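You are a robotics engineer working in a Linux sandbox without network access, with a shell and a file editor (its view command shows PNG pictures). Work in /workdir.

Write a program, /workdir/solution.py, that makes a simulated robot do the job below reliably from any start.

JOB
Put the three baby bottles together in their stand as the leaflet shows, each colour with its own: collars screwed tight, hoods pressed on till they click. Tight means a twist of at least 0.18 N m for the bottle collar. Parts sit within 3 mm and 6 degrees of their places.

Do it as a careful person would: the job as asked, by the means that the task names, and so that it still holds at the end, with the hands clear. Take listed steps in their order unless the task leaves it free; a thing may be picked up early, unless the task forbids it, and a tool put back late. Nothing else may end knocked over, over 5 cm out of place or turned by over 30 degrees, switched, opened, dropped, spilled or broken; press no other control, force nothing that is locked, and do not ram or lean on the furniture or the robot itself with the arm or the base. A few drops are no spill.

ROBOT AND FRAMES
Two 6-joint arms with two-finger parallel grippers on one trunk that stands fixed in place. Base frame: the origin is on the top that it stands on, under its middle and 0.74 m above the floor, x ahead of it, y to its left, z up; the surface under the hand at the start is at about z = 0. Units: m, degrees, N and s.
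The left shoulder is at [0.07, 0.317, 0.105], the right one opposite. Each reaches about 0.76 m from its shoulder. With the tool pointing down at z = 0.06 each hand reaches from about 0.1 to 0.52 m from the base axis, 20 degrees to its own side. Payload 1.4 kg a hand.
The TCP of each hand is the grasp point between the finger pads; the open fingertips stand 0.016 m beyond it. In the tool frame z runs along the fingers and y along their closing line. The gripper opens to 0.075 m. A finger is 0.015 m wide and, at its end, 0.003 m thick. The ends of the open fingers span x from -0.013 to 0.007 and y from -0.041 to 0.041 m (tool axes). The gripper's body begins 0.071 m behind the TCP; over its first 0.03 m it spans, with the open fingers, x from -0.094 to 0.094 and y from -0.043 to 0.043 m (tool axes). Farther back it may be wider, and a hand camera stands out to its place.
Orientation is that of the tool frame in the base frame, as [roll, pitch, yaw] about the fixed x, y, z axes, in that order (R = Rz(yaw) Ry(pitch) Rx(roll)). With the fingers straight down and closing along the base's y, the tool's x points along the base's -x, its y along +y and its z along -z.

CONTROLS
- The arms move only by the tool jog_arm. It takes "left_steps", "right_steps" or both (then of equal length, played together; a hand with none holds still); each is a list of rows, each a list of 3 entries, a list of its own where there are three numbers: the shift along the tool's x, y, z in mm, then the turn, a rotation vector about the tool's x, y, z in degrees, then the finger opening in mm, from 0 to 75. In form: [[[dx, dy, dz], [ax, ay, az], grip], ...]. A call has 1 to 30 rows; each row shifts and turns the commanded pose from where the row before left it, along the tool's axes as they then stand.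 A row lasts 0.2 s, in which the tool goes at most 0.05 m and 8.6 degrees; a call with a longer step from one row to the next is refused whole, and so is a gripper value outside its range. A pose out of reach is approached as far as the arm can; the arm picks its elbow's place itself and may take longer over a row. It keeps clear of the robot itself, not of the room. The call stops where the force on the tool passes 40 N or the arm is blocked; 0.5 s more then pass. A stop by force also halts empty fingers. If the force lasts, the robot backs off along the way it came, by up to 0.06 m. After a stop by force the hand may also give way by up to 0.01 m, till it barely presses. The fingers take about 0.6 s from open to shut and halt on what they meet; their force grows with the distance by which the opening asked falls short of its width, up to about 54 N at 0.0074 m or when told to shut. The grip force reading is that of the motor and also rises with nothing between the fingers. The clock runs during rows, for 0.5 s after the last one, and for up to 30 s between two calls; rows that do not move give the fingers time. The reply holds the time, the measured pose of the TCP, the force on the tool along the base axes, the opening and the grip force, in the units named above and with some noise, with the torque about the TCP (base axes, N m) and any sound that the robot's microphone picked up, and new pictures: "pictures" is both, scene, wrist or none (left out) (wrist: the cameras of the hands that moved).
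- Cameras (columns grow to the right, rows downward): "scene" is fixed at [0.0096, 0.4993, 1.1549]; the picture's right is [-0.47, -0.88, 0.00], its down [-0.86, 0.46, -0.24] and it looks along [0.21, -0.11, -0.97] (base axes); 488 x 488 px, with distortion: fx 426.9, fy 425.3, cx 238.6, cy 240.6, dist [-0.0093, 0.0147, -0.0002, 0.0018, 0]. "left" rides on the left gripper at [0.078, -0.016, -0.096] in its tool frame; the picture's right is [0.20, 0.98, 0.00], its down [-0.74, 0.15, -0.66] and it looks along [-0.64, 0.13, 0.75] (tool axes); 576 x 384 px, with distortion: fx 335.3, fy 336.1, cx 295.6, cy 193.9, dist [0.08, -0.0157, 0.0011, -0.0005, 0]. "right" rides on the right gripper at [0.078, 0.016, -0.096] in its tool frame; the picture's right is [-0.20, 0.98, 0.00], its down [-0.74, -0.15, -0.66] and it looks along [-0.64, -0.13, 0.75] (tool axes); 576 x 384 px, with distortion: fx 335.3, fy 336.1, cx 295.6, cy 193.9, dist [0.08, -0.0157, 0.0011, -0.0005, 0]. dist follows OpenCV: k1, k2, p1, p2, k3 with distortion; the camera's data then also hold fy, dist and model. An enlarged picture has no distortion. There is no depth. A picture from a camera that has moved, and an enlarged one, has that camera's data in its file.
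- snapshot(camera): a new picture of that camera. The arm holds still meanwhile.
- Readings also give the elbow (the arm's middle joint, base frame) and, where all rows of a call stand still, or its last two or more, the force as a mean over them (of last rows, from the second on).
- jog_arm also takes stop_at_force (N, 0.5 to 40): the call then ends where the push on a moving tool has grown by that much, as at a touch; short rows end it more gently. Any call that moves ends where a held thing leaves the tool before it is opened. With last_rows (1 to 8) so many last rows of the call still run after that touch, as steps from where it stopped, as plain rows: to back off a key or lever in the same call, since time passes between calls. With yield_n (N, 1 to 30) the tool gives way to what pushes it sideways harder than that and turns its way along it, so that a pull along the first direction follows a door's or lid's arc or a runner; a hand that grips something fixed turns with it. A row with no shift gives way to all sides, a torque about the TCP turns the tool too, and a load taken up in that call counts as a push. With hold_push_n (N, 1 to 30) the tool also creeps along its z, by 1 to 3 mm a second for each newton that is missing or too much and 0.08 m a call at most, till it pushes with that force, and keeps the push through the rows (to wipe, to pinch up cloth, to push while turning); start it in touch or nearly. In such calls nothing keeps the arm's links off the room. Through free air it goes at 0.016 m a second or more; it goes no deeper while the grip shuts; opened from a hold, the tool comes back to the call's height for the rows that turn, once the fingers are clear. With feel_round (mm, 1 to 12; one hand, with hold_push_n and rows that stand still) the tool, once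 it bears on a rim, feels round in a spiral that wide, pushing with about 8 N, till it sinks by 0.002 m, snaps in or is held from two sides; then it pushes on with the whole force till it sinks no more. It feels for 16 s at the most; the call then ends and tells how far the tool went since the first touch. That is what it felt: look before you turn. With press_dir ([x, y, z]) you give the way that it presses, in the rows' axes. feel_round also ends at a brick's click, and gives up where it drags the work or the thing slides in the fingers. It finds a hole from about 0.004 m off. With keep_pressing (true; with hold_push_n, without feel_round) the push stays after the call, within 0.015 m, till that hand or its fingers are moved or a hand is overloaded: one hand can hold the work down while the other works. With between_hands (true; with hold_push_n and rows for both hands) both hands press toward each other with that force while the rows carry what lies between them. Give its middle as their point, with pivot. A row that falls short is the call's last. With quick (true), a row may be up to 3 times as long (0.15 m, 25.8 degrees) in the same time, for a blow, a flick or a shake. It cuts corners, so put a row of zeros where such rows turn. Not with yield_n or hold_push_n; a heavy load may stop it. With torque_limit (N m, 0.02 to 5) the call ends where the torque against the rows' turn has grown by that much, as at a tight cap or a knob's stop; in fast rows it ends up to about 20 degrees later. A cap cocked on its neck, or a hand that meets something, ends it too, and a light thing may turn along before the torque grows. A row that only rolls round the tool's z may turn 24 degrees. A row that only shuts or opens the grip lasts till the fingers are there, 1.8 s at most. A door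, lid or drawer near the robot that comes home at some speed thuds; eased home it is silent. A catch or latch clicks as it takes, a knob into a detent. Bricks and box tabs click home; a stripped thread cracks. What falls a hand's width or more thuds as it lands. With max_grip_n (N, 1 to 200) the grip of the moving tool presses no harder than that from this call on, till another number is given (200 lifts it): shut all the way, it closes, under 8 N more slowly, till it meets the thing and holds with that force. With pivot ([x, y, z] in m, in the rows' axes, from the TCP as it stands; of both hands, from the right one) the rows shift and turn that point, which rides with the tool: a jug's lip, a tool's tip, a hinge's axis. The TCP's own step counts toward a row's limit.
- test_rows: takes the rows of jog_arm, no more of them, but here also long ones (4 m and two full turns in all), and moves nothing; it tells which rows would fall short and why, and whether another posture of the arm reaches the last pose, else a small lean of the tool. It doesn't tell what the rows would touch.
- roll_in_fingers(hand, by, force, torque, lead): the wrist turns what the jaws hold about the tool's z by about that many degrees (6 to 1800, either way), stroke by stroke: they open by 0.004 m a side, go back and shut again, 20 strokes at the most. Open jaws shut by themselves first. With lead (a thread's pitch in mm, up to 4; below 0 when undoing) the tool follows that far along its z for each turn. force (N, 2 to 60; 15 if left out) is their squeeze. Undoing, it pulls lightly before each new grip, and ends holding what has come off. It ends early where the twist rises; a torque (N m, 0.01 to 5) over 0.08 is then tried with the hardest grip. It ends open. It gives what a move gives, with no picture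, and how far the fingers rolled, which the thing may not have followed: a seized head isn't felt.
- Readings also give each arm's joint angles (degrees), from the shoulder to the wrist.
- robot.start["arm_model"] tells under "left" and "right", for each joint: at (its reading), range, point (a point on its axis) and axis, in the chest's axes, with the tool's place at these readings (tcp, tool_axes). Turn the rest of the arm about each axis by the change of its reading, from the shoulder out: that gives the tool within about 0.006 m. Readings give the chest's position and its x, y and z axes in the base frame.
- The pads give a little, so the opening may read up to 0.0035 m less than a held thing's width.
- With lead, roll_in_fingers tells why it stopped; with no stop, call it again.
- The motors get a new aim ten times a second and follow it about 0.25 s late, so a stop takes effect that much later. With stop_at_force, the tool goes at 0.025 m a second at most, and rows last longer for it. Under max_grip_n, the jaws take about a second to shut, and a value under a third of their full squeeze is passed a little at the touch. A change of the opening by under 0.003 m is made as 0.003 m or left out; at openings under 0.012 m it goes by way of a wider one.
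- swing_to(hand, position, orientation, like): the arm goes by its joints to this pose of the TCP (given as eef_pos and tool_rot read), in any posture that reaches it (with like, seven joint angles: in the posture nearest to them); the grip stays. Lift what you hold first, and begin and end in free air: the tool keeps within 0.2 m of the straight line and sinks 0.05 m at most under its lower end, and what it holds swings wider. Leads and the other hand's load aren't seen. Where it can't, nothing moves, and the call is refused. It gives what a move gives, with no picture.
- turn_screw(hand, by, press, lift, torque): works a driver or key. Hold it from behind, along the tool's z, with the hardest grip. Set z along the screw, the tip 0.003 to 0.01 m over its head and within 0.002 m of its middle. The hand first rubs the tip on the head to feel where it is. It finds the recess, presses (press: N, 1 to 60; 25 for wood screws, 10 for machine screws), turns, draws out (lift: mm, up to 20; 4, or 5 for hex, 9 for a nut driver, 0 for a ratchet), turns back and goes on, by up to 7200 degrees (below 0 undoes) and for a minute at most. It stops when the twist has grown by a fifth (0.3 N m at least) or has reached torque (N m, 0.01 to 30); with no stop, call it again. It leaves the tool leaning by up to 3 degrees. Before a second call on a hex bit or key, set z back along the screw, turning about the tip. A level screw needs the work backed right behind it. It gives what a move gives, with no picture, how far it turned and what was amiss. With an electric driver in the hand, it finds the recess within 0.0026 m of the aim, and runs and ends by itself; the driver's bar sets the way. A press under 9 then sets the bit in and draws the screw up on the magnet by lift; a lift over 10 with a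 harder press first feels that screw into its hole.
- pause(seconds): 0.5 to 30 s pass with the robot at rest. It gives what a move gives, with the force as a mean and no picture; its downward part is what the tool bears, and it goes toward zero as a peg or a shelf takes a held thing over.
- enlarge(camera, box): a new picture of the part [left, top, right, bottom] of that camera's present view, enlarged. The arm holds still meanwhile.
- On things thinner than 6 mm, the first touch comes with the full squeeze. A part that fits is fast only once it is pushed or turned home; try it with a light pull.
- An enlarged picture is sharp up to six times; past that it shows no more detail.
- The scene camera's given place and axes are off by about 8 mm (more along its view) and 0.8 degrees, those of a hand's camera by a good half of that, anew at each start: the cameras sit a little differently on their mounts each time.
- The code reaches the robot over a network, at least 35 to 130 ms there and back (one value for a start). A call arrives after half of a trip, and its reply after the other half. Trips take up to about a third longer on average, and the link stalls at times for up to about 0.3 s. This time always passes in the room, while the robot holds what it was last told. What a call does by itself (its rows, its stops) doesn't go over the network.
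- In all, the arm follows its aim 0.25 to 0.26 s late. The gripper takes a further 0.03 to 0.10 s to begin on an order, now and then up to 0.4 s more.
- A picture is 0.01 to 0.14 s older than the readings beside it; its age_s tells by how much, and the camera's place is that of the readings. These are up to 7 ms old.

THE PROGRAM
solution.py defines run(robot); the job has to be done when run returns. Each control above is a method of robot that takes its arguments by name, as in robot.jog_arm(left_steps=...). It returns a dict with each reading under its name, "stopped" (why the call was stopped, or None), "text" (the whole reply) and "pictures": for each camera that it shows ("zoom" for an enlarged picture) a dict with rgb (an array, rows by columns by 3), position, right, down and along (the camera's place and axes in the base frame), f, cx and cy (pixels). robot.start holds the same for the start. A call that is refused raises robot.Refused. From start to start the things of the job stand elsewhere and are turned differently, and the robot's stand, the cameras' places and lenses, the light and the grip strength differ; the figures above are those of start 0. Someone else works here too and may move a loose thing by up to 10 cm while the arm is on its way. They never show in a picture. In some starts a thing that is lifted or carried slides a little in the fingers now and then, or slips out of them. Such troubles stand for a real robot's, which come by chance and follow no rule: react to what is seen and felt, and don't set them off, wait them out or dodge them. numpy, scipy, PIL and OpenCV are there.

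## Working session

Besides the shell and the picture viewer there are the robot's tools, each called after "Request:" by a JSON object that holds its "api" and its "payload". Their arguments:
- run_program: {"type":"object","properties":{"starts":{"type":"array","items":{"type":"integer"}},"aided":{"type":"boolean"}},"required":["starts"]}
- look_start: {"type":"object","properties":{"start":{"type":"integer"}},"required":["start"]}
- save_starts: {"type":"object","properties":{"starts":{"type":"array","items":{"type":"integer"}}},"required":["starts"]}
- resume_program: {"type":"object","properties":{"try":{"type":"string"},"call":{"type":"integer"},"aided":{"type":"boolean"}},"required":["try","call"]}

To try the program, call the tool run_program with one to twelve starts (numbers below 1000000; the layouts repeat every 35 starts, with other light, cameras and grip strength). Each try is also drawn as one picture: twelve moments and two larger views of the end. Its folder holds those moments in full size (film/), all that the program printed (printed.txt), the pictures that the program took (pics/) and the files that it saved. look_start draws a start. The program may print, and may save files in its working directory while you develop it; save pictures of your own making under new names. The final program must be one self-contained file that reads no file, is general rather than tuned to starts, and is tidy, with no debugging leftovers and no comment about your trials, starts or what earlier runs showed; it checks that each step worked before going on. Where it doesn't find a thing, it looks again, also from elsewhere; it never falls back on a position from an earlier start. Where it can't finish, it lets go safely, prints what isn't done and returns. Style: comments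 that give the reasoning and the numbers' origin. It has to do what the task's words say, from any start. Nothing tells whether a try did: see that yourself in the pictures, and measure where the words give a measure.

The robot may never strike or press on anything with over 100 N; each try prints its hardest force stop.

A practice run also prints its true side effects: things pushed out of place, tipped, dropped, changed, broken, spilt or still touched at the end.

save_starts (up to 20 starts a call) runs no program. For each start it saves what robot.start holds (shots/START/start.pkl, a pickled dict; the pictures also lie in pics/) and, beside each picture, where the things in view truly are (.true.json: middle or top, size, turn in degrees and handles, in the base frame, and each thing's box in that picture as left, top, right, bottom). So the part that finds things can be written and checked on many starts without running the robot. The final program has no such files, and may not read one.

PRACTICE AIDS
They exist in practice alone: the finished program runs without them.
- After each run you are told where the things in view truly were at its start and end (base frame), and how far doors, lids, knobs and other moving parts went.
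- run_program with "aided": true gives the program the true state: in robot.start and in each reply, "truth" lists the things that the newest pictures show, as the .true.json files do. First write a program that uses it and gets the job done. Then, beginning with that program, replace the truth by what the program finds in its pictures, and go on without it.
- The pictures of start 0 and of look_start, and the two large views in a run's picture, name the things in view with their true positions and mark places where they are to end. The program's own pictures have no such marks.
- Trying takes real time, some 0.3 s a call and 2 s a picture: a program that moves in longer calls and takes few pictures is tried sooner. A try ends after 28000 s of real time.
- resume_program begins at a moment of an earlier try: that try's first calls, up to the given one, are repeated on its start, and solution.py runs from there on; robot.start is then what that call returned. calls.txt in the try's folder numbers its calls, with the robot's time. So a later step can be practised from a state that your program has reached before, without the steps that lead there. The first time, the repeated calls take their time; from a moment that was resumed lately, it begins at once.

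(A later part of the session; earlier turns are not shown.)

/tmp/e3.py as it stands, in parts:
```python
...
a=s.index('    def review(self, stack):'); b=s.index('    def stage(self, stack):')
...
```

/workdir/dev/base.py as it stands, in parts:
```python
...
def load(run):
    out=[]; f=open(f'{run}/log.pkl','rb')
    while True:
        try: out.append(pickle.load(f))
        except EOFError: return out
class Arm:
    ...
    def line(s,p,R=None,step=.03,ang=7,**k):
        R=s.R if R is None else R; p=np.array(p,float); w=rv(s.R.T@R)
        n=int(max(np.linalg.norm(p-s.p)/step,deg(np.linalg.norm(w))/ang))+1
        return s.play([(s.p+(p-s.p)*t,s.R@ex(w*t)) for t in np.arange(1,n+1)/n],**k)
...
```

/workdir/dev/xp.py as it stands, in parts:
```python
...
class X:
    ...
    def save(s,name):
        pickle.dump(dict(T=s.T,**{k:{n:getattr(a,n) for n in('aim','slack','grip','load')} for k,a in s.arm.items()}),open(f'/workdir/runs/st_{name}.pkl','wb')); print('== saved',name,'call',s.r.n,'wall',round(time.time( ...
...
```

```bash
cd /workdir; sed -n 360,700p src/60_job.py; cat dev/offline.py dev/t_knob.py
```

```text
        self.hover(arm, *pose(0), how.clear)
        line_up(how.clear, .0025)
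        for _ in range(3):
            arm.settle(*pose(how.entry + .004), .0015, 2)
            line_up(how.entry + .004, .001 if part.kind in ("collar", "hood", "teat") else .0014)
            short = self.lower(arm, *pose(how.drop), .004, 8) + min(how.drop, 0)
            if short < .004:
                return self.let_go(arm, seat_of(stack, part.kind), UP, max(how.clear, LIFT) + .015)
            self.world.shake(stack[1:] or stack, np.array([.001, .001, 0]) * (len(stack) > 1))
            self.lift(arm, how.entry + .006 - short)
        raise Trouble(f"the {part} does not go in")

    def on_top(self, stack):
        """The part that a stack takes next, if one lies loose in or about its seat."""
        if len(stack) > len(PARTS):
            return None
        colour, kind = next_sort(stack)
        middle = seat_of(stack, kind) + MIDDLE[kind] * UP
        return next((t for t in self.best(colour, kind) if not t.holder and norm(t.middle() - middle) < .035), None)

    def sitting(self, stack):
        """The part on top, if it proves to be upright on the stack's axis at the height of its seat."""
        kind = next_sort(stack)[1]
        # A hood rests a little high till it is pressed.
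        height, sunk = HANDLING[kind].seat + .002 * (kind == "hood"), .004 if kind == "hood" else .003
        if len(stack) > 1:
            self.world.shake(stack[1:], np.array([.0008, .0008, 0]))
        for attempt in range(4):
            part = self.on_top(stack)               # a better fit may have replaced it in the last look
            if not part:
                break
            score = (self.inspect(part) if attempt or not self.busy else self.look(self.busy)).get(part)
            if part not in self.world.things:
                continue
            if score == 0 and attempt:
                self.world.shake([part], .003, rad(8))
            elif score:
                off = part.middle() - base_of(stack, kind).at(height + MIDDLE[kind])
                # The task allows 3 mm and 6 degrees; a single look has to show it well within that.
                misfit = max(norm(off[:2]) / .003, abs(off[2]) / sunk, angle_between(part.axis, UP) / rad(6))
                if misfit < (.65 if attempt == 0 else 1):
                    return part
                if attempt > 1:
                    break
        return None

    def accept(self, stack):
        """Count the part on top to the stack if it sits there; True if it does."""
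        part = self.on_top(stack)
        if part and str(part) not in self.fast:     # a hood that has clicked needs no other proof
            part = self.sitting(stack)
        if part:
            self.world.tie(part, base_of(stack, part.kind), HANDLING[part.kind].seat,
                           [.001, .001, .003 if part.kind in ("collar", "hood") else .0004], rad(.7))
            part.seated = True
            stack.append(part)
            print(f"{part} placed")
        return bool(part)

    def suppose(self, stack):
        """A part that was lost sight of may be in or over its seat, where it is hard to make out from
        scratch. So one is imagined there, and kept if a picture bears that out."""
        colour, kind = next_sort(stack)
        part = Thing(kind, colour, seat_of(stack, kind), UP)
        part.credit = .5
        self.world.add(part, .002, rad(3))
        with suppress(Trouble):
            for _ in range(3):
                if part in self.world.things and not part.best:
                    self.inspect(part)
        if part in self.world.things and not part.best:
            self.world.remove(part)

    def add_part(self, stack):
        """Take the stack's next part one stage on: to its seat, or to where it can be gripped better."""
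        colour, kind = next_sort(stack)
        attempts = self.attempts[stack[0].colour, len(stack)]
        carried_over = self.busy and self.busy.load
        if not carried_over:
            if attempts and kind != "bottle" and (colour, kind) in self.world.missing() and not self.on_top(stack):
                self.suppose(stack)
            if self.accept(stack):
                return
            part = self.on_top(stack) or self.find(colour, kind, attempts)
            if any(part is self.on_top(other) for other in self.stacks.values() if other is not stack):
                return                              # vents and teats are alike, but that one has its bottle
            perched, choice = part is self.on_top(stack), self.choose_grip(part, stack)
            if not choice:                          # caught in its seat, or wedged against something
                return self.push_down(part, stack, [7]) if perched else self.nudge(part)
            self.pick(part, *choice)
            if perched and kind == "collar":
                self.try_lift(self.busy, stack)
            self.lift(self.busy, LIFT + .02)
            self.watch(self.busy)
        arm, part = self.busy, self.busy.load
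        score, R = self.seating(arm, part, stack)
        # After trouble with a part in the hand, a new grip is tried every other time.
        if score < FEASIBLE or carried_over and attempts % 2 == 0:
            return self.set_down(arm, stack)
        arm.heard = ""
        self.put(arm, stack, R)
        if kind == "hood" and "snap" in arm.heard:
            self.fast.add(str(part))
        if not self.accept(stack):
            self.world.dropped.add((colour, kind))
            raise Trouble(f"the {part} does not sit in its place")

    # -------------------------------------------------------------------------- screwing and pressing

    def screw(self, stack):
        """Turn the collar on in strokes. The bottle spins freely in its ring and is held only by the
        friction under its foot, about 0.02 N m for each newton of push: so the push is the clutch."""
        bottle, collar = stack[1], stack[-1]
        arm, grip, (start, way_in, end) = self.choose_stroke(stack)

        def poses(a, b):
            R = about(2, np.linspace(a, b, int(abs(b - a) / rad(7)) + 2)[1:]) @ swing(grip.axis, UP)
            return collar.place - R @ grip.place, R

        def pose(a):
            return [x[-1] for x in poses(a, a)]

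        def swing_round(a, b):
            arm.expect(arm.play(arm.motors_for(inverse(arm.foot(), *poses(a, b))), rest=1))

        arm.grip = OPEN
        self.hover(arm, *pose(way_in), LIFT, .01)
        self.look(arm)
        arm.expect(arm.slide(*pose(way_in), .012))
        azimuth, turned, since_down, stops = way_in, 0, 0, 0
        while True:
            swing_round(azimuth, start)
            azimuth = start
            self.world.shake([collar], np.array([0, 0, .001]))
            self.world.shake(stack[1:], np.array([.0005, .0005, 0]))
            self.look(arm)
            # The collar comes down by 7 mm in all. One that jams high up is cocked on its thread.
            high = collar.place[2] - bottle.place[2] - TIGHT
            down = high < .0025
            since_down *= down
            if down and stops >= 2 or since_down > rad(900) or turned > rad(2200) or stops >= 5:
                break
            arm.settle(*pose(start), .0012, 2)
            arm.set_grip(0, 32)
            if not self.holds(arm, grip):
                raise Trouble(f"the grip on the {collar} failed")
            p, R = poses(start, end)
            p[:, 2] = arm.pose()[0][2] - np.linspace(0, PITCH * (start - end) / (2 * np.pi), len(p))
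            q = np.array([arm.posture(), *inverse(arm.foot(), p, R)])
            pushing = arm.motors_for(q) + arm.yielding(q, PADS, 18 if since_down < rad(450) else 25)
            arm.play([(arm.aim + pushing[0]) / 2, pushing[0]], rest=1)
            through = arm.play(pushing[1:], rest=1, torque_limit=.25)
            stroke = max(-turn_of(arm.pose()[1] @ pose(start)[1].T)[2], 0)
            azimuth, turned, since_down = start - stroke, turned + stroke, since_down + stroke
            stops = stops + 1 if "torque" in arm.halt else 0
            if through:
                arm.play([arm.motors_for(q[-1])], rest=0)
            arm.set_grip(OPEN)
        swing_round(azimuth, way_in)
        self.lift(arm, LIFT + .015)
        if not (down and stops >= 2):
            raise Trouble(f"the {collar} does not get tight")
        self.fast.add(str(collar))
        print(f"{collar} tight")

    def push_down(self, part, stack, forces):
        """Press on a part's top with shut fingertips, so that no hard grip has to carry the push.
        The forces are tried in turn till it clicks."""
        top, choices = BULK[part.kind][-1][2] / 1000, []
        for arm in self.arms:
            room = self.room(arm, [*stack, part])
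            for lean in range(15, 50, 5):
                grip = grip_on(part, lean, top, TIPS)
                score, R = ease(arm, room, grip, (part.at(top) - top * UP)[None], UP[None], .015, 0)
                choices.append((score.max() - lean / 200 + .2 * (arm is self.busy), arm, R[0, score.argmax()]))
        _, arm, R = max(choices, key=lambda choice: choice[0])
        self.hover(arm, part.at(top) - R @ TIPS, R, .015, .01)
        self.look(arm)
        arm.set_grip(0, 10)
        p = part.at(top) - R @ TIPS
        arm.settle(p + .004 * UP, R, .001, 3)
        arm.heard = ""
        arm.slide(p - .001 * UP, R, .004)
        for force in forces:
            q = inverse(arm.foot(), np.r_[p[:2], arm.pose()[0][2]], R)
            through = arm.play([arm.motors_for(q) + arm.yielding(q, TIPS, force)], rest=3)
            if "snap" in arm.heard or not through:
                break
        arm.play([arm.motors_for(q)], rest=0)
        if "snap" in arm.heard:
            self.fast.add(str(part))
        self.lift(arm, .025)
        arm.set_grip(OPEN)
        if part in self.world.things:
            self.world.shake([part], np.array([.0005, .0005, .002]), 0 if part.seated else rad(6))

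    def press(self, stack):
        hood = stack[-1]
        self.push_down(hood, stack, (7, 13, 19, 25, 30, 34))        # push fits take 5 to about 25 N
        if str(hood) not in self.fast:
            raise Trouble(f"the {hood} did not click")
        print(f"{hood} clicked")

    # -------------------------------------------------------------------------- the whole

    def recover(self, trouble):
        """After any trouble: note a lost part, open an empty hand and get it out of the thick."""
        print(f"trouble: {trouble}")
        for arm in self.arms:
            arm.shunned += [] if arm.goal is None else [arm.goal]
            arm.goal = None
        arm = self.busy
        if not arm:
            return
        # The same grip would be stopped again. Seats can't be moved, so the way to them is not barred.
        if arm.halt and not arm.load:
            arm.barred.append(arm.posture())
        arm.play([arm.motors])
        if arm.load and not self.holds(arm, arm.gripped):
            part = arm.load
            self.world.dropped.add((part.colour, part.kind))
            seat = seat_of(self.stacks[self.serving], part.kind)
            if norm((part.carried(*arm.pose()).place - seat)[:2]) < .015:
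                self.release(arm, seat, UP)         # it may have fallen into its place
            else:
                self.world.lose(part)
                arm.load = None
        if not arm.load and arm.grip <= PINCH:
            arm.set_grip(min(arm.opening + SPARE, OPEN))
        if self.room(arm).gap_at(arm.foot(), arm.posture()[None], arm.balls()) < .02:
            self.back_out(arm)

    def back_out(self, arm):
        """Rise out of the thick. If the robot's guard or a joint's end bars the straight way up, rise
        in small steps that lean at random, and come no nearer to anything."""
        goal = arm.pose()[0][2] + LIFT - .01
        with suppress(Trouble):
            self.lift(arm, LIFT)
        for _ in range(12):
            (p, R), room = arm.pose(), self.room(arm)
            if p[2] > goal:
                return
            places = p + CHANCE.normal([0, 0, .012], [.005, .005, .003], (100, 3))
            q = inverse(arm.foot(), places, turn(CHANCE.normal(0, rad(4), (100, 3))) @ R)
            q = np.array([arm.posture(), *q[arm.leeway(q) > .015]])
            gaps = room.gap_at(arm.foot(), q, arm.balls())
            steps = q[1:][gaps[1:] > min(gaps[0], .01) - .001]
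            if not len(steps):
                return
            with suppress(Trouble):
                arm.follow(steps[:1])

    def review(self, stack):
        """The stack's top was missed in several pictures. The whole stand may have been moved, so it is
        sought anew. If that part still does not show, it has to be fitted again."""
        stacks, top = list(self.stacks.values()), stack[-1]
        self.world.follow(stacks, [self.near(ring).snapshot().developed() for ring, *_ in stacks])
        scores = [self.inspect(other[-1]).get(top) for other in stacks]
        if not any(scores) and top.kind not in ("ring", "collar") and str(top) not in self.fast:
            stack.pop().seated = False

    def stage(self, stack):
        """From 1 for the bare ring to 6; a half less while the collar or the hood is loose."""
        return len(stack) - .5 * (stack[-1].kind in ("collar", "hood") and str(stack[-1]) not in self.fast)

    def open_steps(self):
        """The stage, the attempts so far and the colour of each stack that can still be worked on."""
        stages = {colour: self.stage(stack) for colour, stack in self.stacks.items()}
        return [(stage, self.attempts[colour, stage], colour) for colour, stage in stages.items()
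                if stage < 6 and self.attempts[colour, stage] < ATTEMPTS]

    def assemble(self):
        """Do each of the leaflet's steps for all three bottles before the next. Only a part that
        has used up its attempts is passed over."""
        self.attempts.clear()
        for arm in self.arms:
            arm.barred.clear()
        while True:
            holding = self.busy and self.busy.load
            try:
                for stack in self.stacks.values():
                    if stack[-1].credit < 0 and not holding:
                        self.review(stack)
            except Trouble as trouble:
                self.recover(trouble)
            steps = self.open_steps()
            if holding:                             # the part in the hand comes first
                steps = [step for step in steps if step[2] == self.serving]
                if not steps:
                    self.empty_hand()
                    continue
            if not steps:
                return
            stage, _, self.serving = min(steps)
            try:
                {4.5: self.screw, 5.5: self.press}.get(stage, self.add_part)(self.stacks[self.serving])
            except Trouble as trouble:
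                self.recover(trouble)
            self.attempts[self.serving, stage] += 1
            for arm in self.arms:
                arm.goal = None

    def empty_hand(self):
        """Put down a part that can't be fitted; as a last resort, on whatever is below it."""
        arm = self.busy
        for _ in range(3):
            try:
                if arm.load:
                    self.set_down(arm, self.stacks[self.serving])
            except Trouble as trouble:
                self.recover(trouble)
        if arm.load:
            p, R = arm.pose()
            with suppress(Trouble):
                self.lower(arm, p - arm.load.carried(p, R).lowest()[2] * UP, R, .01, 6)
            down = arm.load.carried(*arm.pose())
            with suppress(Trouble):
                self.let_go(arm, down.place, down.axis, LIFT)

    def report(self):
        for colour in COLOURS:
            stage = self.stage(self.stacks[colour]) if self.stacks else 1
            step = {4.5: "tightening the collar", 5.5: "pressing the hood on"}.get(stage)
            print(f"{colour} bottle done" if stage == 6 else
                  f"not done: the {colour} bottle, from {step or 'fitting the ' + PARTS[int(stage) - 1]} on")


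def run(robot):
    job = Job(robot)
    try:
        job.survey()
        for _ in range(2):                          # what was in the way in one round may be gone in the next
            job.assemble()
    except Trouble as trouble:
        job.recover(trouble)
    with suppress(Trouble):
        job.park()
    job.report()
"replay the pictures of a final (unlogged) run through the survey's filter"
import sys,os,glob,json,pickle; sys.path.insert(0,'/workdir/dev')
os.environ['OMP_NUM_THREADS']=os.environ['OPENBLAS_NUM_THREADS']='1'
import S
from S import *
from PIL import Image
np.set_printoptions(precision=3,suppress=True,linewidth=200)
def pic(f):
    c=json.load(open(f)); c['rgb']=np.array(Image.open(f[:-4]+'png').convert('RGB')); return c
class Fake:
    start=pickle.load(open(sorted(glob.glob('/workdir/shots/*/start.pkl'))[0],'rb'))
def views(run,last=10**9):
    arms={k:Arm(Fake,k) for k in SIDES}; V=[]
    for f in sorted(glob.glob(f'/workdir/runs/{run}/pics/*.json'),key=lambda f:int(os.path.basename(f).split('_')[0])):
        n,side=os.path.basename(f)[:-5].split('_'); n=int(n)
        if side=='scene' or n==0 or n>last: continue
        a=arms[side]; c=pic(f); p,R=camera_pose(c); R=R@a.mount[1].T
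        m=inverse(BASE[side],p-R@a.mount[0],R); a.slack=-np.sign(m-a.motors)*.7; a.motors=m; a.opening=.075
        v=View(a,c); v.n=n; V.append(v)
    return arms,V
if __name__=='__main__':
    arms,V=views(sys.argv[1],int(sys.argv[2])); W=World(list(arms.values()))
    for k,a in arms.items():
        own=[v for v in V if v.arm is a][:6]; a.wood=wood_tint(own); W.learn_mount(own)
    for v in V:
        b=list(W.things); sh=W.study(v.developed())
        print(v.n,v.arm.side[0],' '.join(f'{t.colour[0]}{t.kind[0]}:{s and round(s,2)}' for t,s in sh.items() if s is not None),'|',*[f'+{t}{t.middle()}' for t in W.things if t not in b],*[f'-{t}' for t in b if t not in W.things],'||',[(str(t),round(t.credit,2)) for t in W.things if t.credit<=SURE or t.kind=='ring'])
import sys; sys.path.insert(0,'/workdir/dev')
from offline import *
arms,V=views('064_start2060',520); W=World(list(arms.values()))
for k,a in arms.items():
    own=[v for v in V if v.arm is a][:6]; a.wood=wood_tint(own); W.learn_mount(own)
for v in V[:30]: W.study(v.developed())
for t in list(W.things): W.remove(t)
W.dropped={('beige','teat')}; W.missing=lambda:{('beige','teat')}
tiles=[]
for v in V:
    if v.n<430: continue
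    if v.n in(444,462,475,490,508):
        for t in [t for t in W.things if t.middle()[1]<.6]: W.remove(t)
    d=v.developed(); b=list(W.things); sh=W.study(d); p,R=d.pose()
    print(v.n,[(t.middle(),t.axis,'s',sh.get(t,'new') and sh.get(t,'new') if t not in sh else sh[t] and round(float(sh[t]),2),'c',round(float(t.credit),2),'b',round(float(t.best),2),'slant',round(float(deg(np.arccos(abs(unit(t.middle()-p)@t.axis)))))) for t in W.things if t in W.in_view(d) and t.middle()[0]<.2])
    for t,g in W.in_view(d).items():
        if t.middle()[0]<.2 and t.middle()[1]>.4:
            e=edges_of(d,g,[]); z=4; u=np.int32(d.pixel(g.middle())*z)
            im=cv2.resize(d.rgb,None,fx=z,fy=z,interpolation=cv2.INTER_CUBIC)
            for q,k in zip(e.pixels,e.sorts): cv2.circle(im,tuple(np.round((q+.5)*z-.5).astype(int).tolist()),1,(255,0,0) if k==0 else (0,0,255),-1)
            im=np.pad(im,((600,600),(600,600),(0,0)))[u[1]+440:u[1]+760,u[0]+440:u[0]+760].copy()
            if im.shape==(320,320,3): cv2.putText(im,f'{v.n} {sh.get(t) or 0:.2f} b{t.best:.2f}',(5,20),0,.7,(255,255,255),2); tiles.append(im)
while len(tiles)%6: tiles.append(tiles[0]*0)
Image.fromarray(np.vstack([np.hstack(tiles[i:i+6]) for i in range(0,len(tiles),6)])).save('/workdir/v/a.png')
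```

```bash
cd /workdir; cat src/40_plan.py; python3 dev/t_knob.py 2>&1 | tail -60
```

```text
# ------------------------------------------------------------------------------ keeping clear
# The hand is a heap of balls in tool axes, the things in the room are cylinders.

LINK = .045                                         # half the thickness of the arm's links
PARKED = {"left": rad([75, -25, 105, 80, 0, 0]), "right": rad([-75, -25, 105, 80, 0, 0])}     # folded, facing out


def link_balls(foot, q):
    """Both sides of the shoulder, points along the upper arm and the forearm, the wrist, and the motor
    that stands 9 cm out from it."""
    points, axes, _ = chain(foot, q)
    along = np.array([.25, .5, .75, 1])[:, None]
    balls = [points[..., 1:2, :] + [[-.02], [.02]] * axes[..., 1:2, :]]
    balls += [points[..., i, None, :] * (1 - along) + points[..., i + 1, None, :] * along for i in (1, 2)]
    return np.concatenate(balls + [points[..., 4:5, :] - [[0], [.06]] * axes[..., 4:5, :]], -2)


def guarded(gap):
    """What a gap to the robot itself is worth: its own guard now and then stops a move up to 3 cm short."""
    return gap - .012 * ramp(gap, .006, .03)


class Room:
    """What an arm has to keep clear of: things, pegs (x, y), rods of the robot (end, end, radius), the
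    leaflet (x of its foot, least and most y), the wall on the right (its y) and all below the floor."""

    def __init__(self, things, pegs=(), rods=(), leaflet=(np.inf, 0, 0), wall=-np.inf, floor=0):
        rows = [(*t.at((low + high) / 2000), *t.axis, r / 1000, (high - low) / 2000)
                for t in things for r, low, high in BULK[t.kind]]
        rows += [(*peg, PEG_TOP / 2, *UP, PEG_RADIUS + .002, PEG_TOP / 2) for peg in pegs]
        rows += [(*(a + b) / 2, *unit(b - a), r, norm(b - a) / 2) for a, b, r in rods]
        self.of_robot = np.arange(len(rows)) >= len(rows) - len(rods)
        self.solids, self.leaflet, self.wall, self.floor = np.array(rows), leaflet, wall, floor

    def gap(self, points, radii, most=.035):
        """The least free space (up to `most`) round each set of balls in a stack; not the floor's."""
        x_foot, y_low, y_high = self.leaflet
        x, y, z = np.moveaxis(points, -1, 0)
        # The leaflet leans back by 30 degrees and is 0.27 m high; the back wall is 0.17 m behind its foot.
        gaps = np.maximum(np.maximum((x_foot - x) * .87 + z * .5, z - .28), np.maximum(y_low - y, y - y_high))
        gaps = np.minimum(gaps, np.minimum(x_foot + .15 - x, y - self.wall))
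        gaps = np.minimum(gaps - radii, most).reshape(-1)
        flat, radii = points.reshape(-1, 3), np.broadcast_to(radii, x.shape).reshape(-1)
        reach = np.hypot(self.solids[:, 6], self.solids[:, 7]) + most + .012
        near = ((self.solids[:, :3] > flat.min(0) - LINK - reach[:, None])
                & (self.solids[:, :3] < flat.max(0) + LINK + reach[:, None])).all(1)
        solids, reach = self.solids[near], reach[near]
        apart = (flat * flat).sum(1)[:, None] - 2 * flat @ solids[:, :3].T + (solids[:, :3] ** 2).sum(1)
        i, j = np.nonzero(apart < (reach + radii[:, None]) ** 2)
        v, solid = flat[i] - solids[j, :3], solids[j]
        h = (v * solid[:, 3:6]).sum(1)
        out, over = np.sqrt(np.maximum(apart[i, j] - h * h, 0)) - solid[:, 6], abs(h) - solid[:, 7]
        d = np.minimum(np.maximum(out, over), 0) + np.hypot(np.maximum(out, 0), np.maximum(over, 0)) - radii[i]
        np.minimum.at(gaps, i, np.where(self.of_robot[near][j], guarded(d), d))
        return gaps.reshape(x.shape).min(-1)

    def gap_at(self, foot, q, balls):
        """Free space round arm and hand in each of these postures, also to the floor and the arm itself."""
        if len(q) > 200:
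            return np.r_[self.gap_at(foot, q[:200], balls), self.gap_at(foot, q[200:], balls)]
        p, R = forward(foot, q)
        hand, links = p[:, None] + balls[:, :3] @ R.swapaxes(1, 2), link_balls(foot, q)
        own = np.min([norm(hand - links[:, k, None], axis=-1) for k in range(5)], 0) - .05 - balls[:, 3]
        links = links[:, 4:]
        # The fingertips have to come down to the table; `ease` sees to it that they stay above.
        low = hand[..., 2] + .02 * (norm(balls[:, :3], axis=1) < .06)
        height = np.minimum((low - balls[:, 3]).min(1), links[..., 2].min(1) - LINK) - self.floor
        around = self.gap(np.concatenate([hand, links], 1), np.r_[balls[:, 3], [LINK] * links.shape[1]])
        return np.min([guarded(own).min(1), height, around], 0)


def steps_between(q0, q1, shift, angle):
    """Postures on the joints' straight way, no farther apart than a shift and a turn of the tool."""
    fine = np.linspace(0, 1, 25)
    p, R = forward(0, q0 + fine[:, None] * (q1 - q0))
    cost = np.maximum(norm(np.diff(p, axis=0), axis=1) / shift,
                      norm(turn_of(R[:-1].swapaxes(1, 2) @ R[1:]), axis=1) / angle)
    cost = np.r_[0, np.cumsum(np.maximum(cost, abs(q1 - q0).max() / 24 / (1.5 * angle)) + 1e-9)]
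    t = np.interp(np.linspace(0, cost[-1], int(cost[-1]) + 2), cost, fine)
    return q0 + t[1:, None] * (q1 - q0)


def route(arm, q1, room, margin=.025):
    """Corners of a way with `margin` of free space; near its ends, with what the ends have."""
    q0, foot, balls = arm.posture(), arm.foot(), arm.balls()
    ends = room.gap_at(foot, np.array([q0, q1]), balls)
    tips = forward(foot, np.array([q0, q1]))[0]

    def clear(a, b):
        q = steps_between(a, b, .015, .1)
        away = norm(forward(foot, q)[0][:, None] - tips, axis=-1)
        needed = np.minimum((ends - .002 + .2 * away).min(1), margin)
        return all((room.gap_at(foot, q[i::3], balls) >= needed[i::3]).all() for i in range(min(3, len(q))))

    if clear(q0, q1):
        return [q1]
    # Corners are drawn round the straight way, with the arm more or less folded and raised.
    along, folded, stray = CHANCE.uniform(size=(3, 1000, 1))
    corners = q0 + np.clip(1.4 * along - .2, 0, 1) * (q1 - q0)
    corners += folded ** 2 * (PARKED[arm.side] - corners) * [0, 1, 1, .5, 0, 0]
    corners += stray * CHANCE.normal([0, -.2, -.15, -.1, 0, 0], [.25, .35, .35, .4, .25, .25], corners.shape)
    corners = corners[arm.leeway(corners) > .05]
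    corners = corners[room.gap_at(foot, corners, balls) > margin]
    detours = norm(corners - q0, axis=1) + norm(corners - q1, axis=1)
    trees = [[q0]], [[q1]]                          # the free ways found so far from either end
    for q in corners[np.argsort(detours + CHANCE.exponential(.3, len(corners)))][:200]:
        ways = []
        for tree in trees:
            near = sorted(tree[1:], key=lambda way: norm(way[-1] - q) + .3 * len(way))[:2]
            ways.append(next((way + [q] for way in tree[:1] + near if clear(way[-1], q)), []))
            tree += [ways[-1]] * bool(ways[-1])
        if all(ways):
            return ways[0][1:] + ways[1][-2::-1]
    if margin > .02:
        return route(arm, q1, room, .012)
    raise Trouble(f"no free way for the {arm.side} arm")
431 [(array([0.091, 0.427, 0.018]), array([ 0.517, -0.735, -0.439]), 's', 'new', 'c', 0.95, 'b', 0.95, 'slant', 51)]
435 [(array([0.091, 0.427, 0.018]), array([ 0.508, -0.745, -0.432]), 's', 0.95, 'c', 1.9, 'b', 0.95, 'slant', 49), (array([-0.001,  0.893,  0.026]), array([-0.397,  0.912, -0.104]), 's', 'new', 'c', 0.59, 'b', 0.59, 'slant', 38)]
444 []
447 []
449 []
451 [(array([0.062, 0.429, 0.02 ]), array([ 0.611, -0.695, -0.38 ]), 's', 'new', 'c', 0.57, 'b', 0.57, 'slant', 56)]
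453 [(array([0.065, 0.426, 0.022]), array([ 0.607, -0.693, -0.389]), 's', 0.96, 'c', 1.53, 'b', 0.96, 'slant', 65)]
462 []
465 [(array([0.105, 0.445, 0.022]), array([ 0.751, -0.538, -0.383]), 's', 'new', 'c', 0.79, 'b', 0.79, 'slant', 89)]
467 [(array([0.104, 0.445, 0.02 ]), array([ 0.75 , -0.538, -0.385]), 's', 0.89, 'c', 1.67, 'b', 0.89, 'slant', 75)]
475 []
478 [(array([-0.001,  0.893,  0.026]), array([-0.398,  0.912, -0.103]), 's', None, 'c', 0.59, 'b', 0.59, 'slant', 33)]
480 [(array([0.   , 0.891, 0.03 ]), array([-0.395,  0.915, -0.078]), 's', 0.6, 'c', 1.19, 'b', 0.6, 'slant', 40), (array([0.092, 0.458, 0.015]), array([ 0.681, -0.583, -0.443]), 's', 'new', 'c', 0.96, 'b', 0.96, 'slant', 57)]
482 [(array([0.   , 0.891, 0.03 ]), array([-0.395,  0.915, -0.079]), 's', 0, 'c', 0.75, 'b', 0.6, 'slant', 34), (array([0.092, 0.458, 0.016]), array([ 0.681, -0.58 , -0.446]), 's', 0.87, 'c', 1.83, 'b', 0.96, 'slant', 67)]
490 []
492 [(array([0.008, 0.873, 0.039]), array([-0.435,  0.696, -0.572]), 's', 'new', 'c', 0.94, 'b', 0.94, 'slant', 27)]
495 [(array([0.014, 0.875, 0.04 ]), array([ 0.364,  0.797, -0.481]), 's', 'new', 'c', 0.75, 'b', 0.75, 'slant', 31)]
497 [(array([0.015, 0.858, 0.048]), array([-0.231,  0.45 , -0.863]), 's', 'new', 'c', 0.82, 'b', 0.82, 'slant', 13)]
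499 [(array([0.014, 0.86 , 0.048]), array([-0.179,  0.513, -0.84 ]), 's', 0.59, 'c', 1.42, 'b', 0.82, 'slant', 31)]
508 []
511 [(array([0.117, 0.494, 0.019]), array([ 0.915, -0.156, -0.372]), 's', 'new', 'c', 0.88, 'b', 0.88, 'slant', 85)]
514 [(array([0.014, 0.86 , 0.048]), array([-0.179,  0.513, -0.84 ]), 's', None, 'c', 1.42, 'b', 0.82, 'slant', 36), (array([0.118, 0.494, 0.022]), array([ 0.909, -0.15 , -0.388]), 's', 0.85, 'c', 1.73, 'b', 0.88, 'slant', 84)]
516 [(array([0.118, 0.494, 0.021]), array([ 0.907, -0.154, -0.392]), 's', 0.95, 'c', 2.28, 'b', 0.95, 'slant', 62)]
519 [(array([0.118, 0.494, 0.021]), array([ 0.906, -0.156, -0.394]), 's', 0.94, 'c', 2.28, 'b', 0.95, 'slant', 58)]
```

View /workdir/start0/pics/000_scene.png

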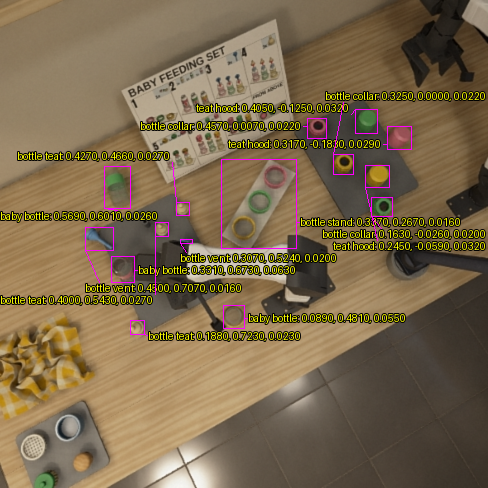

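```bash
cd /workdir; ls shots | head -50 | tr '\n' ' '; ls shots/0 shots/0/pics 2>/dev/null; python3 - <<'E'
import json,glob
f=sorted(glob.glob('/workdir/shots/*/pics/*scene*.true.json'))[0]
d=json.load(open(f)); print(f); print(json.dumps(d)[:3000])
E
ls runs/064_start2060; grep -n -i "knob\|dish" -r runs/064_start2060/*.txt | head
```

```text
0 1 10 11 12 13 14 15 16 17 18 19 2 20 21 22 23 24 25 26 27 28 29 3 30 31 32 33 34 4 5 6 7 8 9 shots/0:
pics
start.pkl

shots/0/pics:
000_left.json
000_left.png
000_left.true.json
000_right.json
000_right.png
000_right.true.json
000_scene.json
000_scene.png
000_scene.true.json
/workdir/shots/0/pics/000_scene.true.json
{"time_s": 0.0, "things": [{"name": "bottle stand", "centre": [0.337, 0.267, 0.016], "size": [0.27, 0.09, 0.031], "yaw": 121.0, "tilt": 0, "foot_top_z": [0.0, 0.031], "box": [221, 159, 296, 248]}, {"name": "baby bottle", "centre": [0.331, 0.673, 0.063], "size": [0.052, 0.052, 0.11], "yaw": 135.0, "tilt": 0, "foot_top_z": [0.008, 0.118], "box": [111, 256, 134, 282]}, {"name": "bottle vent", "centre": [0.236, 0.507, 0.02], "size": [0.037, 0.037, 0.083], "yaw": -145.0, "tilt": 78, "foot_top_z": [-0.014, 0.055]}, {"name": "bottle teat", "centre": [0.188, 0.723, 0.023], "size": [0.037, 0.037, 0.037], "yaw": -23.0, "tilt": 14, "foot_top_z": [-0.001, 0.047], "box": [130, 320, 144, 334]}, {"name": "baby bottle", "centre": [0.569, 0.601, 0.026], "size": [0.052, 0.052, 0.11], "yaw": 82.0, "tilt": 90, "foot_top_z": [-0.011, 0.062], "box": [104, 166, 130, 208]}, {"name": "bottle vent", "centre": [0.307, 0.524, 0.02], "size": [0.037, 0.037, 0.083], "yaw": 27.0, "tilt": 78, "foot_top_z": [-0.014, 0.055], "box": [180, 239, 192, 243]}, {"name": "bottle teat", "centre": [0.427, 0.466, 0.027], "size": [0.037, 0.037, 0.037], "yaw": 158.0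, "tilt": 0, "foot_top_z": [0.008, 0.045], "box": [176, 202, 189, 215]}, {"name": "baby bottle", "centre": [0.089, 0.481, 0.055], "size": [0.052, 0.052, 0.11], "yaw": -1.0, "tilt": 0, "foot_top_z": [0.0, 0.11], "box": [223, 305, 244, 328]}, {"name": "bottle vent", "centre": [0.45, 0.707, 0.016], "size": [0.037, 0.037, 0.083], "yaw": 119.0, "tilt": 85, "foot_top_z": [-0.007, 0.038], "box": [85, 227, 113, 250]}, {"name": "bottle teat", "centre": [0.4, 0.543, 0.027], "size": [0.037, 0.037, 0.037], "yaw": -141.0, "tilt": 0, "foot_top_z": [0.008, 0.045], "box": [155, 222, 168, 236]}, {"name": "bottle collar", "centre": [0.457, 0.007, 0.022], "size": [0.052, 0.052, 0.027], "yaw": -13.0, "tilt": 0, "foot_top_z": [0.008, 0.035], "box": [307, 118, 326, 138]}, {"name": "teat hood", "centre": [0.317, -0.183, 0.029], "size": [0.052, 0.052, 0.047], "yaw": 140.0, "tilt": 13, "foot_top_z": [-0.002, 0.059], "box": [387, 126, 411, 149]}, {"name": "bottle collar", "centre": [0.163, -0.026, 0.02], "size": [0.052, 0.052, 0.027], "yaw": 31.0, "tilt": 17, "foot_top_z": [-0.003, 0.044], "box": [371, 197, 392, 216]}, {"name": "teat hood", "centre": [0.405, -0.125, 0.032], "size": [0.052, 0.052, 0.047], "yaw": -81.0, "tilt": 0, "foot_top_z": [0.008, 0.055], "box": [355, 109, 377, 133]}, {"name": "bottle collar", "centre": [0.325, 0.0, 0.022], "size": [0.052, 0.052, 0.027], "yaw": -107.0, "tilt": 0, "foot_top_z": [0.008, 0.035], "box": [333, 154, 353, 174]}, {"name": "teat hood", "centre": [0.245, -0.059, 0.032], "size": [0.052, 0.052, 0.047], "yaw": -102.0, "tilt": 0, "foot_top_z": [0.008, 0.055], "box": [365, 165, 389, 187]}]}
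calls.txt
film
film.png
pics
printed.txt
solution.py
```

```bash
cd /workdir; python3 - <<'E'
import json,glob,numpy as np,cv2
from PIL import Image
rows=[];tiles=[]
for s in range(35):
    d=json.load(open(f'shots/{s}/pics/000_scene.true.json'))['things']
    st=[t for t in d if t['name']=='bottle stand'][0]['centre']
    names={t['name'] for t in d}-{'bottle stand','baby bottle','bottle vent','bottle teat','bottle collar','teat hood'}
    far=sorted([(round(t['centre'][1]-st[1],2),t['centre'][0],t['name'][-6:]) for t in d if t['centre'][1]-st[1]>.42],reverse=True)
    print(s,st[:2],far[:6])
    c=json.load(open(f'shots/{s}/pics/000_scene.json')); im=np.array(Image.open(f'shots/{s}/pics/000_scene.png').convert('RGB'))
    R=np.array([c['right'],c['down'],c['along']]).T; p=np.array(c['position'])
    X,Y=np.meshgrid(np.arange(.7,-.15,-.004),np.arange(1.0,.3,-.004),indexing='ij')
    P=(np.stack([X,Y+st[1],0*X+.01],-1)-p)@R; u=(P[...,:2]/P[...,2:]*c['f']+[c['cx'],c['cy']]).astype(np.float32)
    t=cv2.remap(im,u[...,0],u[...,1],cv2.INTER_LINEAR)
    for y in(.5,.6): cv2.line(t,(int((1-y)/.004),0),(int((1-y)/.004),300),(255,0,0),1)
    cv2.line(t,(0,int((.7-.17)/.004)),(300,int((.7-.17)/.004)),(255,0,0),1)
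    cv2.putText(t,str(s),(3,14),0,.5,(255,255,255),1); tiles.append(t)
tiles.append(tiles[0]*0)
Image.fromarray(np.vstack([np.hstack(tiles[i:i+9]) for i in range(0,36,9)])).save('v/a.png')
E
```

```text
0 [0.337, 0.267] [(0.46, 0.188, 'e teat'), (0.44, 0.45, 'e vent')]
1 [0.311, -0.221] [(0.72, 0.284, ' towel'), (0.5, 0.206, 'bottle')]
2 [0.374, 0.225] [(0.51, 0.31, 'bottle')]
3 [0.36, 0.314] [(0.47, 0.445, 'e vent')]
4 [0.312, 0.228] [(0.56, 0.349, 'bottle'), (0.56, 0.254, 'bottle'), (0.46, 0.429, 'e teat')]
5 [0.416, -0.289] [(0.54, 0.545, 'e vent'), (0.49, 0.415, 'e vent'), (0.42, 0.193, 'e vent')]
6 [0.356, 0.161] [(0.46, 0.22, 'bottle'), (0.44, 0.309, 'bottle')]
7 [0.313, 0.235] [(0.5, 0.448, 'bottle')]
8 [0.39, 0.202] [(0.43, 0.397, 'bottle')]
9 [0.418, -0.152] [(0.53, 0.218, 'bottle'), (0.46, 0.292, 'e teat'), (0.43, 0.499, 'bottle')]
10 [0.376, -0.027] [(0.47, 0.371, 'e vent'), (0.43, 0.518, 'bottle')]
11 [0.354, -0.032] []
12 [0.35, 0.293] [(0.5, 0.34, 'bottle')]
13 [0.262, 0.272] [(0.52, 0.279, 'bottle')]
14 [0.4, -0.225] [(0.51, 0.419, 'bottle'), (0.45, 0.494, 'e vent')]
15 [0.322, 0.112] [(0.52, 0.232, 'e vent'), (0.46, 0.097, 'bottle'), (0.45, 0.494, 'bottle')]
16 [0.384, -0.101] [(0.55, 0.375, 'e vent'), (0.49, 0.462, 'bottle'), (0.49, 0.367, 'bottle'), (0.46, 0.277, 'e teat'), (0.43, 0.368, ' board')]
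17 [0.347, 0.172] []
18 [0.332, 0.06] [(0.53, 0.373, 'bottle')]
19 [0.385, 0.194] [(0.43, 0.261, 'e vent')]
20 [0.367, 0.23] []
21 [0.328, 0.212] [(0.5, 0.345, 'e vent'), (0.48, 0.448, 'bottle'), (0.46, 0.177, 'bottle'), (0.44, 0.364, 'bottle')]
22 [0.321, 0.164] [(0.46, 0.339, 'e teat'), (0.42, 0.061, 'e vent')]
23 [0.375, 0.157] [(0.53, 0.366, 'bottle'), (0.46, 0.49, 'e vent')]
24 [0.296, 0.119] [(0.55, 0.488, 'e vent'), (0.49, 0.391, 'e vent')]
25 [0.32, -0.088] [(0.44, 0.329, 'bottle'), (0.43, 0.505, 'e vent')]
26 [0.328, -0.014] [(0.5, 0.352, 'bottle'), (0.49, 0.266, 'bottle')]
27 [0.326, -0.14] [(0.46, 0.5, 'e teat')]
28 [0.279, 0.203] [(0.51, 0.25, 'bottle'), (0.5, 0.368, 'bottle'), (0.47, 0.064, 'e vent'), (0.44, 0.15, 'bottle')]
29 [0.378, 0.036] [(0.44, 0.302, 'bottle')]
30 [0.425, 0.161] [(0.53, 0.259, 'bottle'), (0.42, 0.401, 'bottle')]
31 [0.296, -0.042] [(0.45, 0.547, 'e teat'), (0.44, 0.254, 'bottle'), (0.43, 0.401, 'e vent')]
32 [0.406, 0.252] [(0.44, 0.615, 'bottle')]
33 [0.423, -0.255] [(0.43, 0.445, 'bottle'), (0.43, 0.355, 'bottle')]
34 [0.354, 0.158] [(0.44, 0.253, 'bottle'), (0.43, 0.483, 'bottle')]
```

View /workdir/v/a.png

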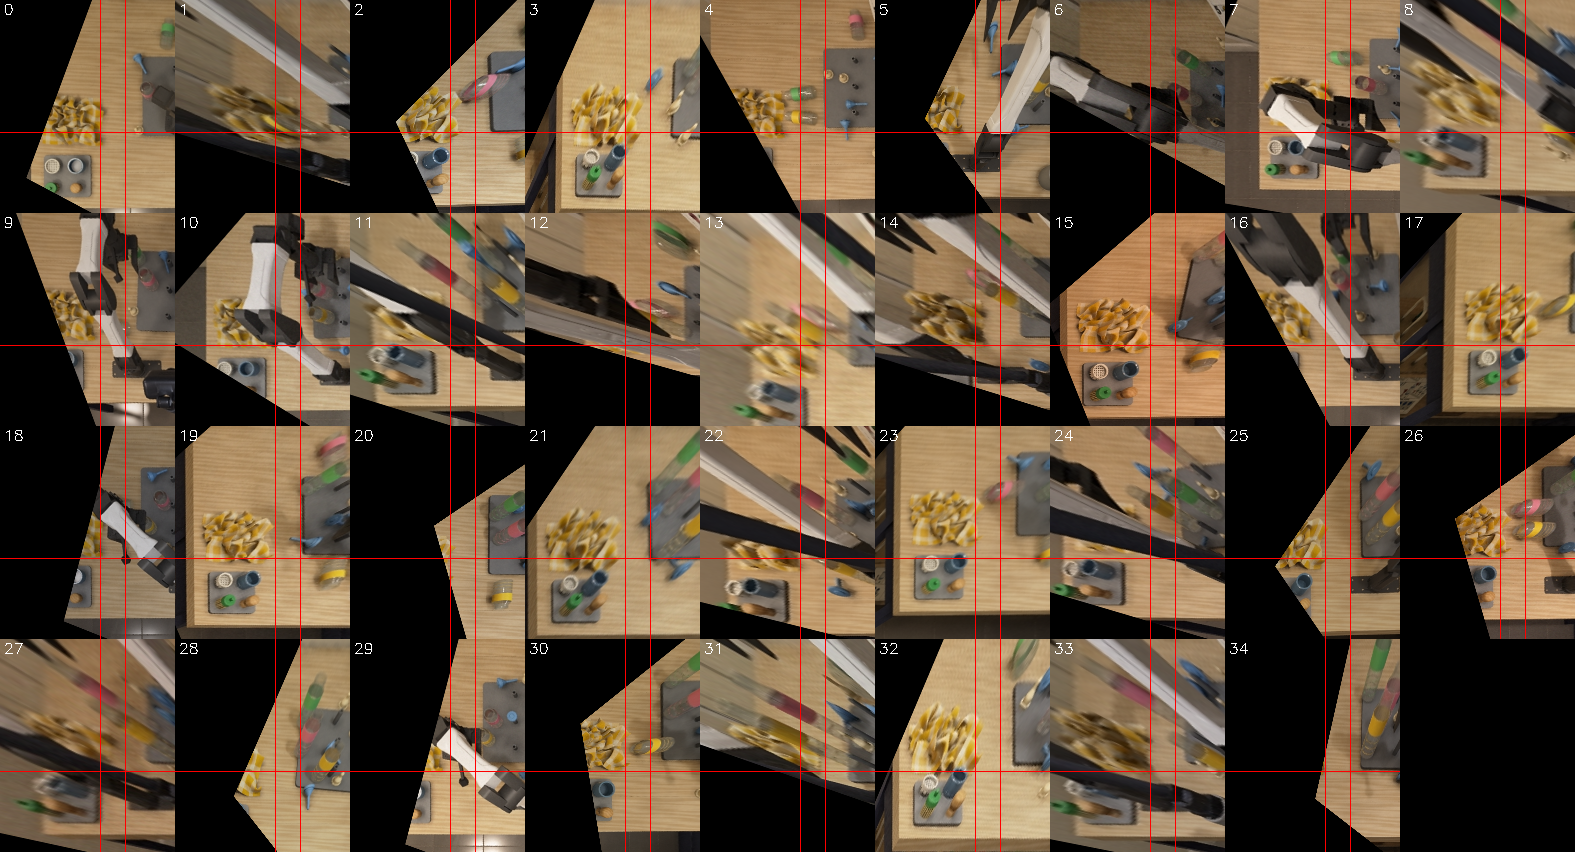

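```bash
cd /workdir; python3 dev/offline.py 064_start2113 100 | cut -c1-420; cat runs/064_start2113/printed.txt; cat dev/mk.py dev/ed.py
```

```text
8 l  | +green ring[0.262 0.286 0.017] +green hood[0.378 0.004 0.018] +pink hood[ 0.371 -0.126  0.015] +pink collar[0.381 0.084 0.009] +yellow collar[0.287 0.044 0.012] || [('green ring', np.float64(0.87)), ('green hood', np.float64(0.73)), ('pink hood', np.float64(0.88)), ('pink collar', np.float64(0.91)), ('yellow collar', np.float64(0.85))]
11 l pc:0.86 gr:0.78 yc:0.84 gh:0.77 | +pink ring[0.348 0.249 0.012] || [('green ring', np.float64(1.5)), ('pink hood', np.float64(0.88)), ('pink ring', np.float64(0.64))]
13 l pc:0.77 gh:0.88 ph:0.75 | || [('green ring', np.float64(1.5)), ('pink ring', np.float64(0.64))]
16 l pc:0.79 pr:0.81 | || [('green ring', np.float64(1.5)), ('pink ring', np.float64(1.45))]
18 l gh:0.82 ph:0.77 yc:0.85 | +green collar[0.157 0.067 0.026] +yellow hood[ 0.096 -0.103  0.032] || [('green ring', np.float64(1.5)), ('pink ring', np.float64(1.45)), ('green collar', np.float64(0.7)), ('yellow hood', np.float64(0.67))]
21 l pc:0.54 yc:0.91 gr:0.86 pr:0.75 | || [('green ring', np.float64(1.75)), ('pink ring', np.float64(2.19)), ('green collar', np.float64(0.7)), ('yellow hood', np.float64(0.67))]
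26 r gh:0.92 ph:0.84 pc:0.91 yc:0.89 | || [('green ring', np.float64(1.75)), ('pink ring', np.float64(2.19)), ('green collar', np.float64(0.7)), ('yellow hood', np.float64(0.67))]
29 r gh:0.94 ph:0.91 | || [('green ring', np.float64(1.75)), ('pink ring', np.float64(2.19)), ('green collar', np.float64(0.7)), ('yellow hood', np.float64(0.67))]
31 r gh:0.86 pc:0.88 yc:0.76 gc:0.78 | || [('green ring', np.float64(1.75)), ('pink ring', np.float64(2.19)), ('yellow hood', np.float64(0.67))]
34 r ph:0.89 yh:0.94 | || [('green ring', np.float64(1.75)), ('pink ring', np.float64(2.19)), ('yellow hood', np.float64(1.02))]
36 r gh:0.85 pc:0.82 yc:0.91 pr:0.86 gr:0.76 gc:0.88 | || [('green ring', 2.28), ('pink ring', 2.28), ('yellow hood', np.float64(1.02))]
39 r gh:0.92 ph:0.9 pc:0.86 yc:0 | || [('green ring', 2.28), ('yellow collar', np.float64(1.08)), ('pink ring', 2.28), ('yellow hood', np.float64(1.02))]
41 r gh:0.92 ph:0.92 yc:0.88 | || [('green ring', 2.28), ('pink ring', 2.28), ('yellow hood', np.float64(1.02))]
44 r gr:0.85 pr:0.86 | +beige teat[0.263 0.458 0.011] +beige teat[0.341 0.524 0.015] +yellow ring[0.178 0.316 0.005] || [('green ring', 2.28), ('pink ring', 2.28), ('yellow hood', np.float64(1.02)), ('beige teat', np.float64(0.93)), ('beige teat', np.float64(0.92)), ('yellow ring', np.float64(0.72))]
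46 r gh:0.83 ph:0.83 pc:0.89 pr:0.84 yc:0.87 | || [('green ring', 2.28), ('pink ring', 2.28), ('yellow hood', np.float64(1.02)), ('beige teat', np.float64(0.93)), ('beige teat', np.float64(0.92)), ('yellow ring', np.float64(0.72))]
49 r ph:0.88 | || [('green ring', 2.28), ('pink ring', 2.28), ('yellow hood', np.float64(1.02)), ('beige teat', np.float64(0.93)), ('beige teat', np.float64(0.92)), ('yellow ring', np.float64(0.72))]
51 r gr:0.92 gh:0.8 pc:0.8 pr:0.73 | || [('green ring', 2.28), ('pink ring', 2.28), ('yellow hood', np.float64(1.02)), ('beige teat', np.float64(0.93)), ('beige teat', np.float64(0.92)), ('yellow ring', np.float64(0.72))]
54 r  | || [('green ring', 2.28), ('pink ring', 2.28), ('yellow hood', np.float64(1.02)), ('beige teat', np.float64(0.93)), ('beige teat', np.float64(0.92)), ('yellow ring', np.float64(0.72))]
56 r gr:0.86 gh:0.89 ph:0.9 pc:0.87 yc:0.89 pr:0.74 yh:0.91 | || [('green ring', 2.28), ('pink ring', 2.28), ('beige teat', np.float64(0.93)), ('beige teat', np.float64(0.92)), ('yellow ring', np.float64(0.72))]
61 l gr:0.8 pr:0.87 yr:0.64 bt:0.9 bt:0.95 | || [('green ring', 2.28), ('pink ring', 2.28), ('yellow ring', np.float64(1.36))]
64 l gr:0.76 pr:0.71 | || [('green ring', 2.28), ('pink ring', 2.28), ('yellow ring', np.float64(1.36))]
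67 l gh:0.84 ph:0.82 pc:0.8 yc:0.89 pr:0.81 | || [('green ring', 2.28), ('pink ring', 2.28), ('yellow ring', np.float64(1.36))]
69 l  | || [('green ring', 2.28), ('pink ring', 2.28), ('yellow ring', np.float64(1.36))]
72 l ph:0.81 | || [('green ring', 2.28), ('pink ring', 2.28), ('yellow ring', np.float64(1.36))]
74 l gr:0.88 gh:0.82 ph:0.7 pc:0.74 yc:0.87 gc:0.68 | || [('green ring', 2.28), ('pink ring', 2.28), ('yellow ring', np.float64(1.36))]
77 l gr:0.79 pr:0.83 yr:0.67 bt:0.9 | || [('green ring', 2.28), ('pink ring', 2.28), ('yellow ring', np.float64(1.56))]
79 l  | || [('green ring', 2.28), ('pink ring', 2.28), ('yellow ring', np.float64(1.56))]
82 l ph:0.85 | || [('green ring', 2.28), ('pink ring', 2.28), ('yellow ring', np.float64(1.56))]
84 l gh:0.85 ph:0.88 | || [('green ring', 2.28), ('pink ring', 2.28), ('yellow ring', np.float64(1.56))]
86 l gh:0.86 pc:0.75 yc:0.85 pr:0.76 gc:0.71 yh:0.96 | || [('green ring', 2.28), ('pink ring', 2.28), ('yellow ring', np.float64(1.56))]
89 l gr:0.83 pr:0.77 yr:0.72 bt:0.96 bt:0.92 | || [('green ring', 2.28), ('pink ring', 2.28), ('yellow ring', np.float64(1.83))]
91 l gh:0.94 ph:0.79 pc:0.94 yc:0.87 pr:0.8 gc:0.87 yh:0.89 | || [('green ring', 2.28), ('pink ring', 2.28), ('yellow ring', np.float64(1.83))]
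trouble: the stand was not found
not done: the green bottle, from fitting the bottle on
not done: the pink bottle, from fitting the bottle on
not done: the yellow bottle, from fitting the bottle on
import glob,sys,re
s=''.join(open(f).read() for f in sorted(glob.glob('/workdir/src/*.py')))
open('/workdir/dev/S.py','w').write(s)
if sys.argv[1:2]==['dev']:
    for x in sys.argv[2:]: s+='\n'+open(f'/workdir/dev/exp/{x}.py').read()
    open('/workdir/solution.py','w').write("import os\nos.environ['OMP_NUM_THREADS']=os.environ['OPENBLAS_NUM_THREADS']='1'\nSOURCE=r'''"+s+"'''\n"+'''import sys,types; sys.path.insert(0,'/workdir/dev')
import wrap
def run(robot):
    open('S.py','w').write(SOURCE); S=types.ModuleType('S'); exec(compile(SOURCE,'S.py','exec'),S.__dict__); wrap.run(S,robot)
''')
if sys.argv[1:]==['final']: open('/workdir/solution.py','w').write(s)
def sub(f,a,b,n=1):
    f='/workdir/src/'+[x for x in __import__('os').listdir('/workdir/src') if x.startswith(str(f))][0]
    s=open(f).read(); assert a in s,(f,a); assert n==0 or s.count(a)==1,(f,a,s.count(a)); open(f,'w').write(s.replace(a,b))
def between(f,a,b,new):
    f='/workdir/src/'+[x for x in __import__('os').listdir('/workdir/src') if x.startswith(str(f))][0]
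    s=open(f).read(); i=s.index(a); j=s.index(b,i) if b else len(s); open(f,'w').write(s[:i]+new+s[j:])
```

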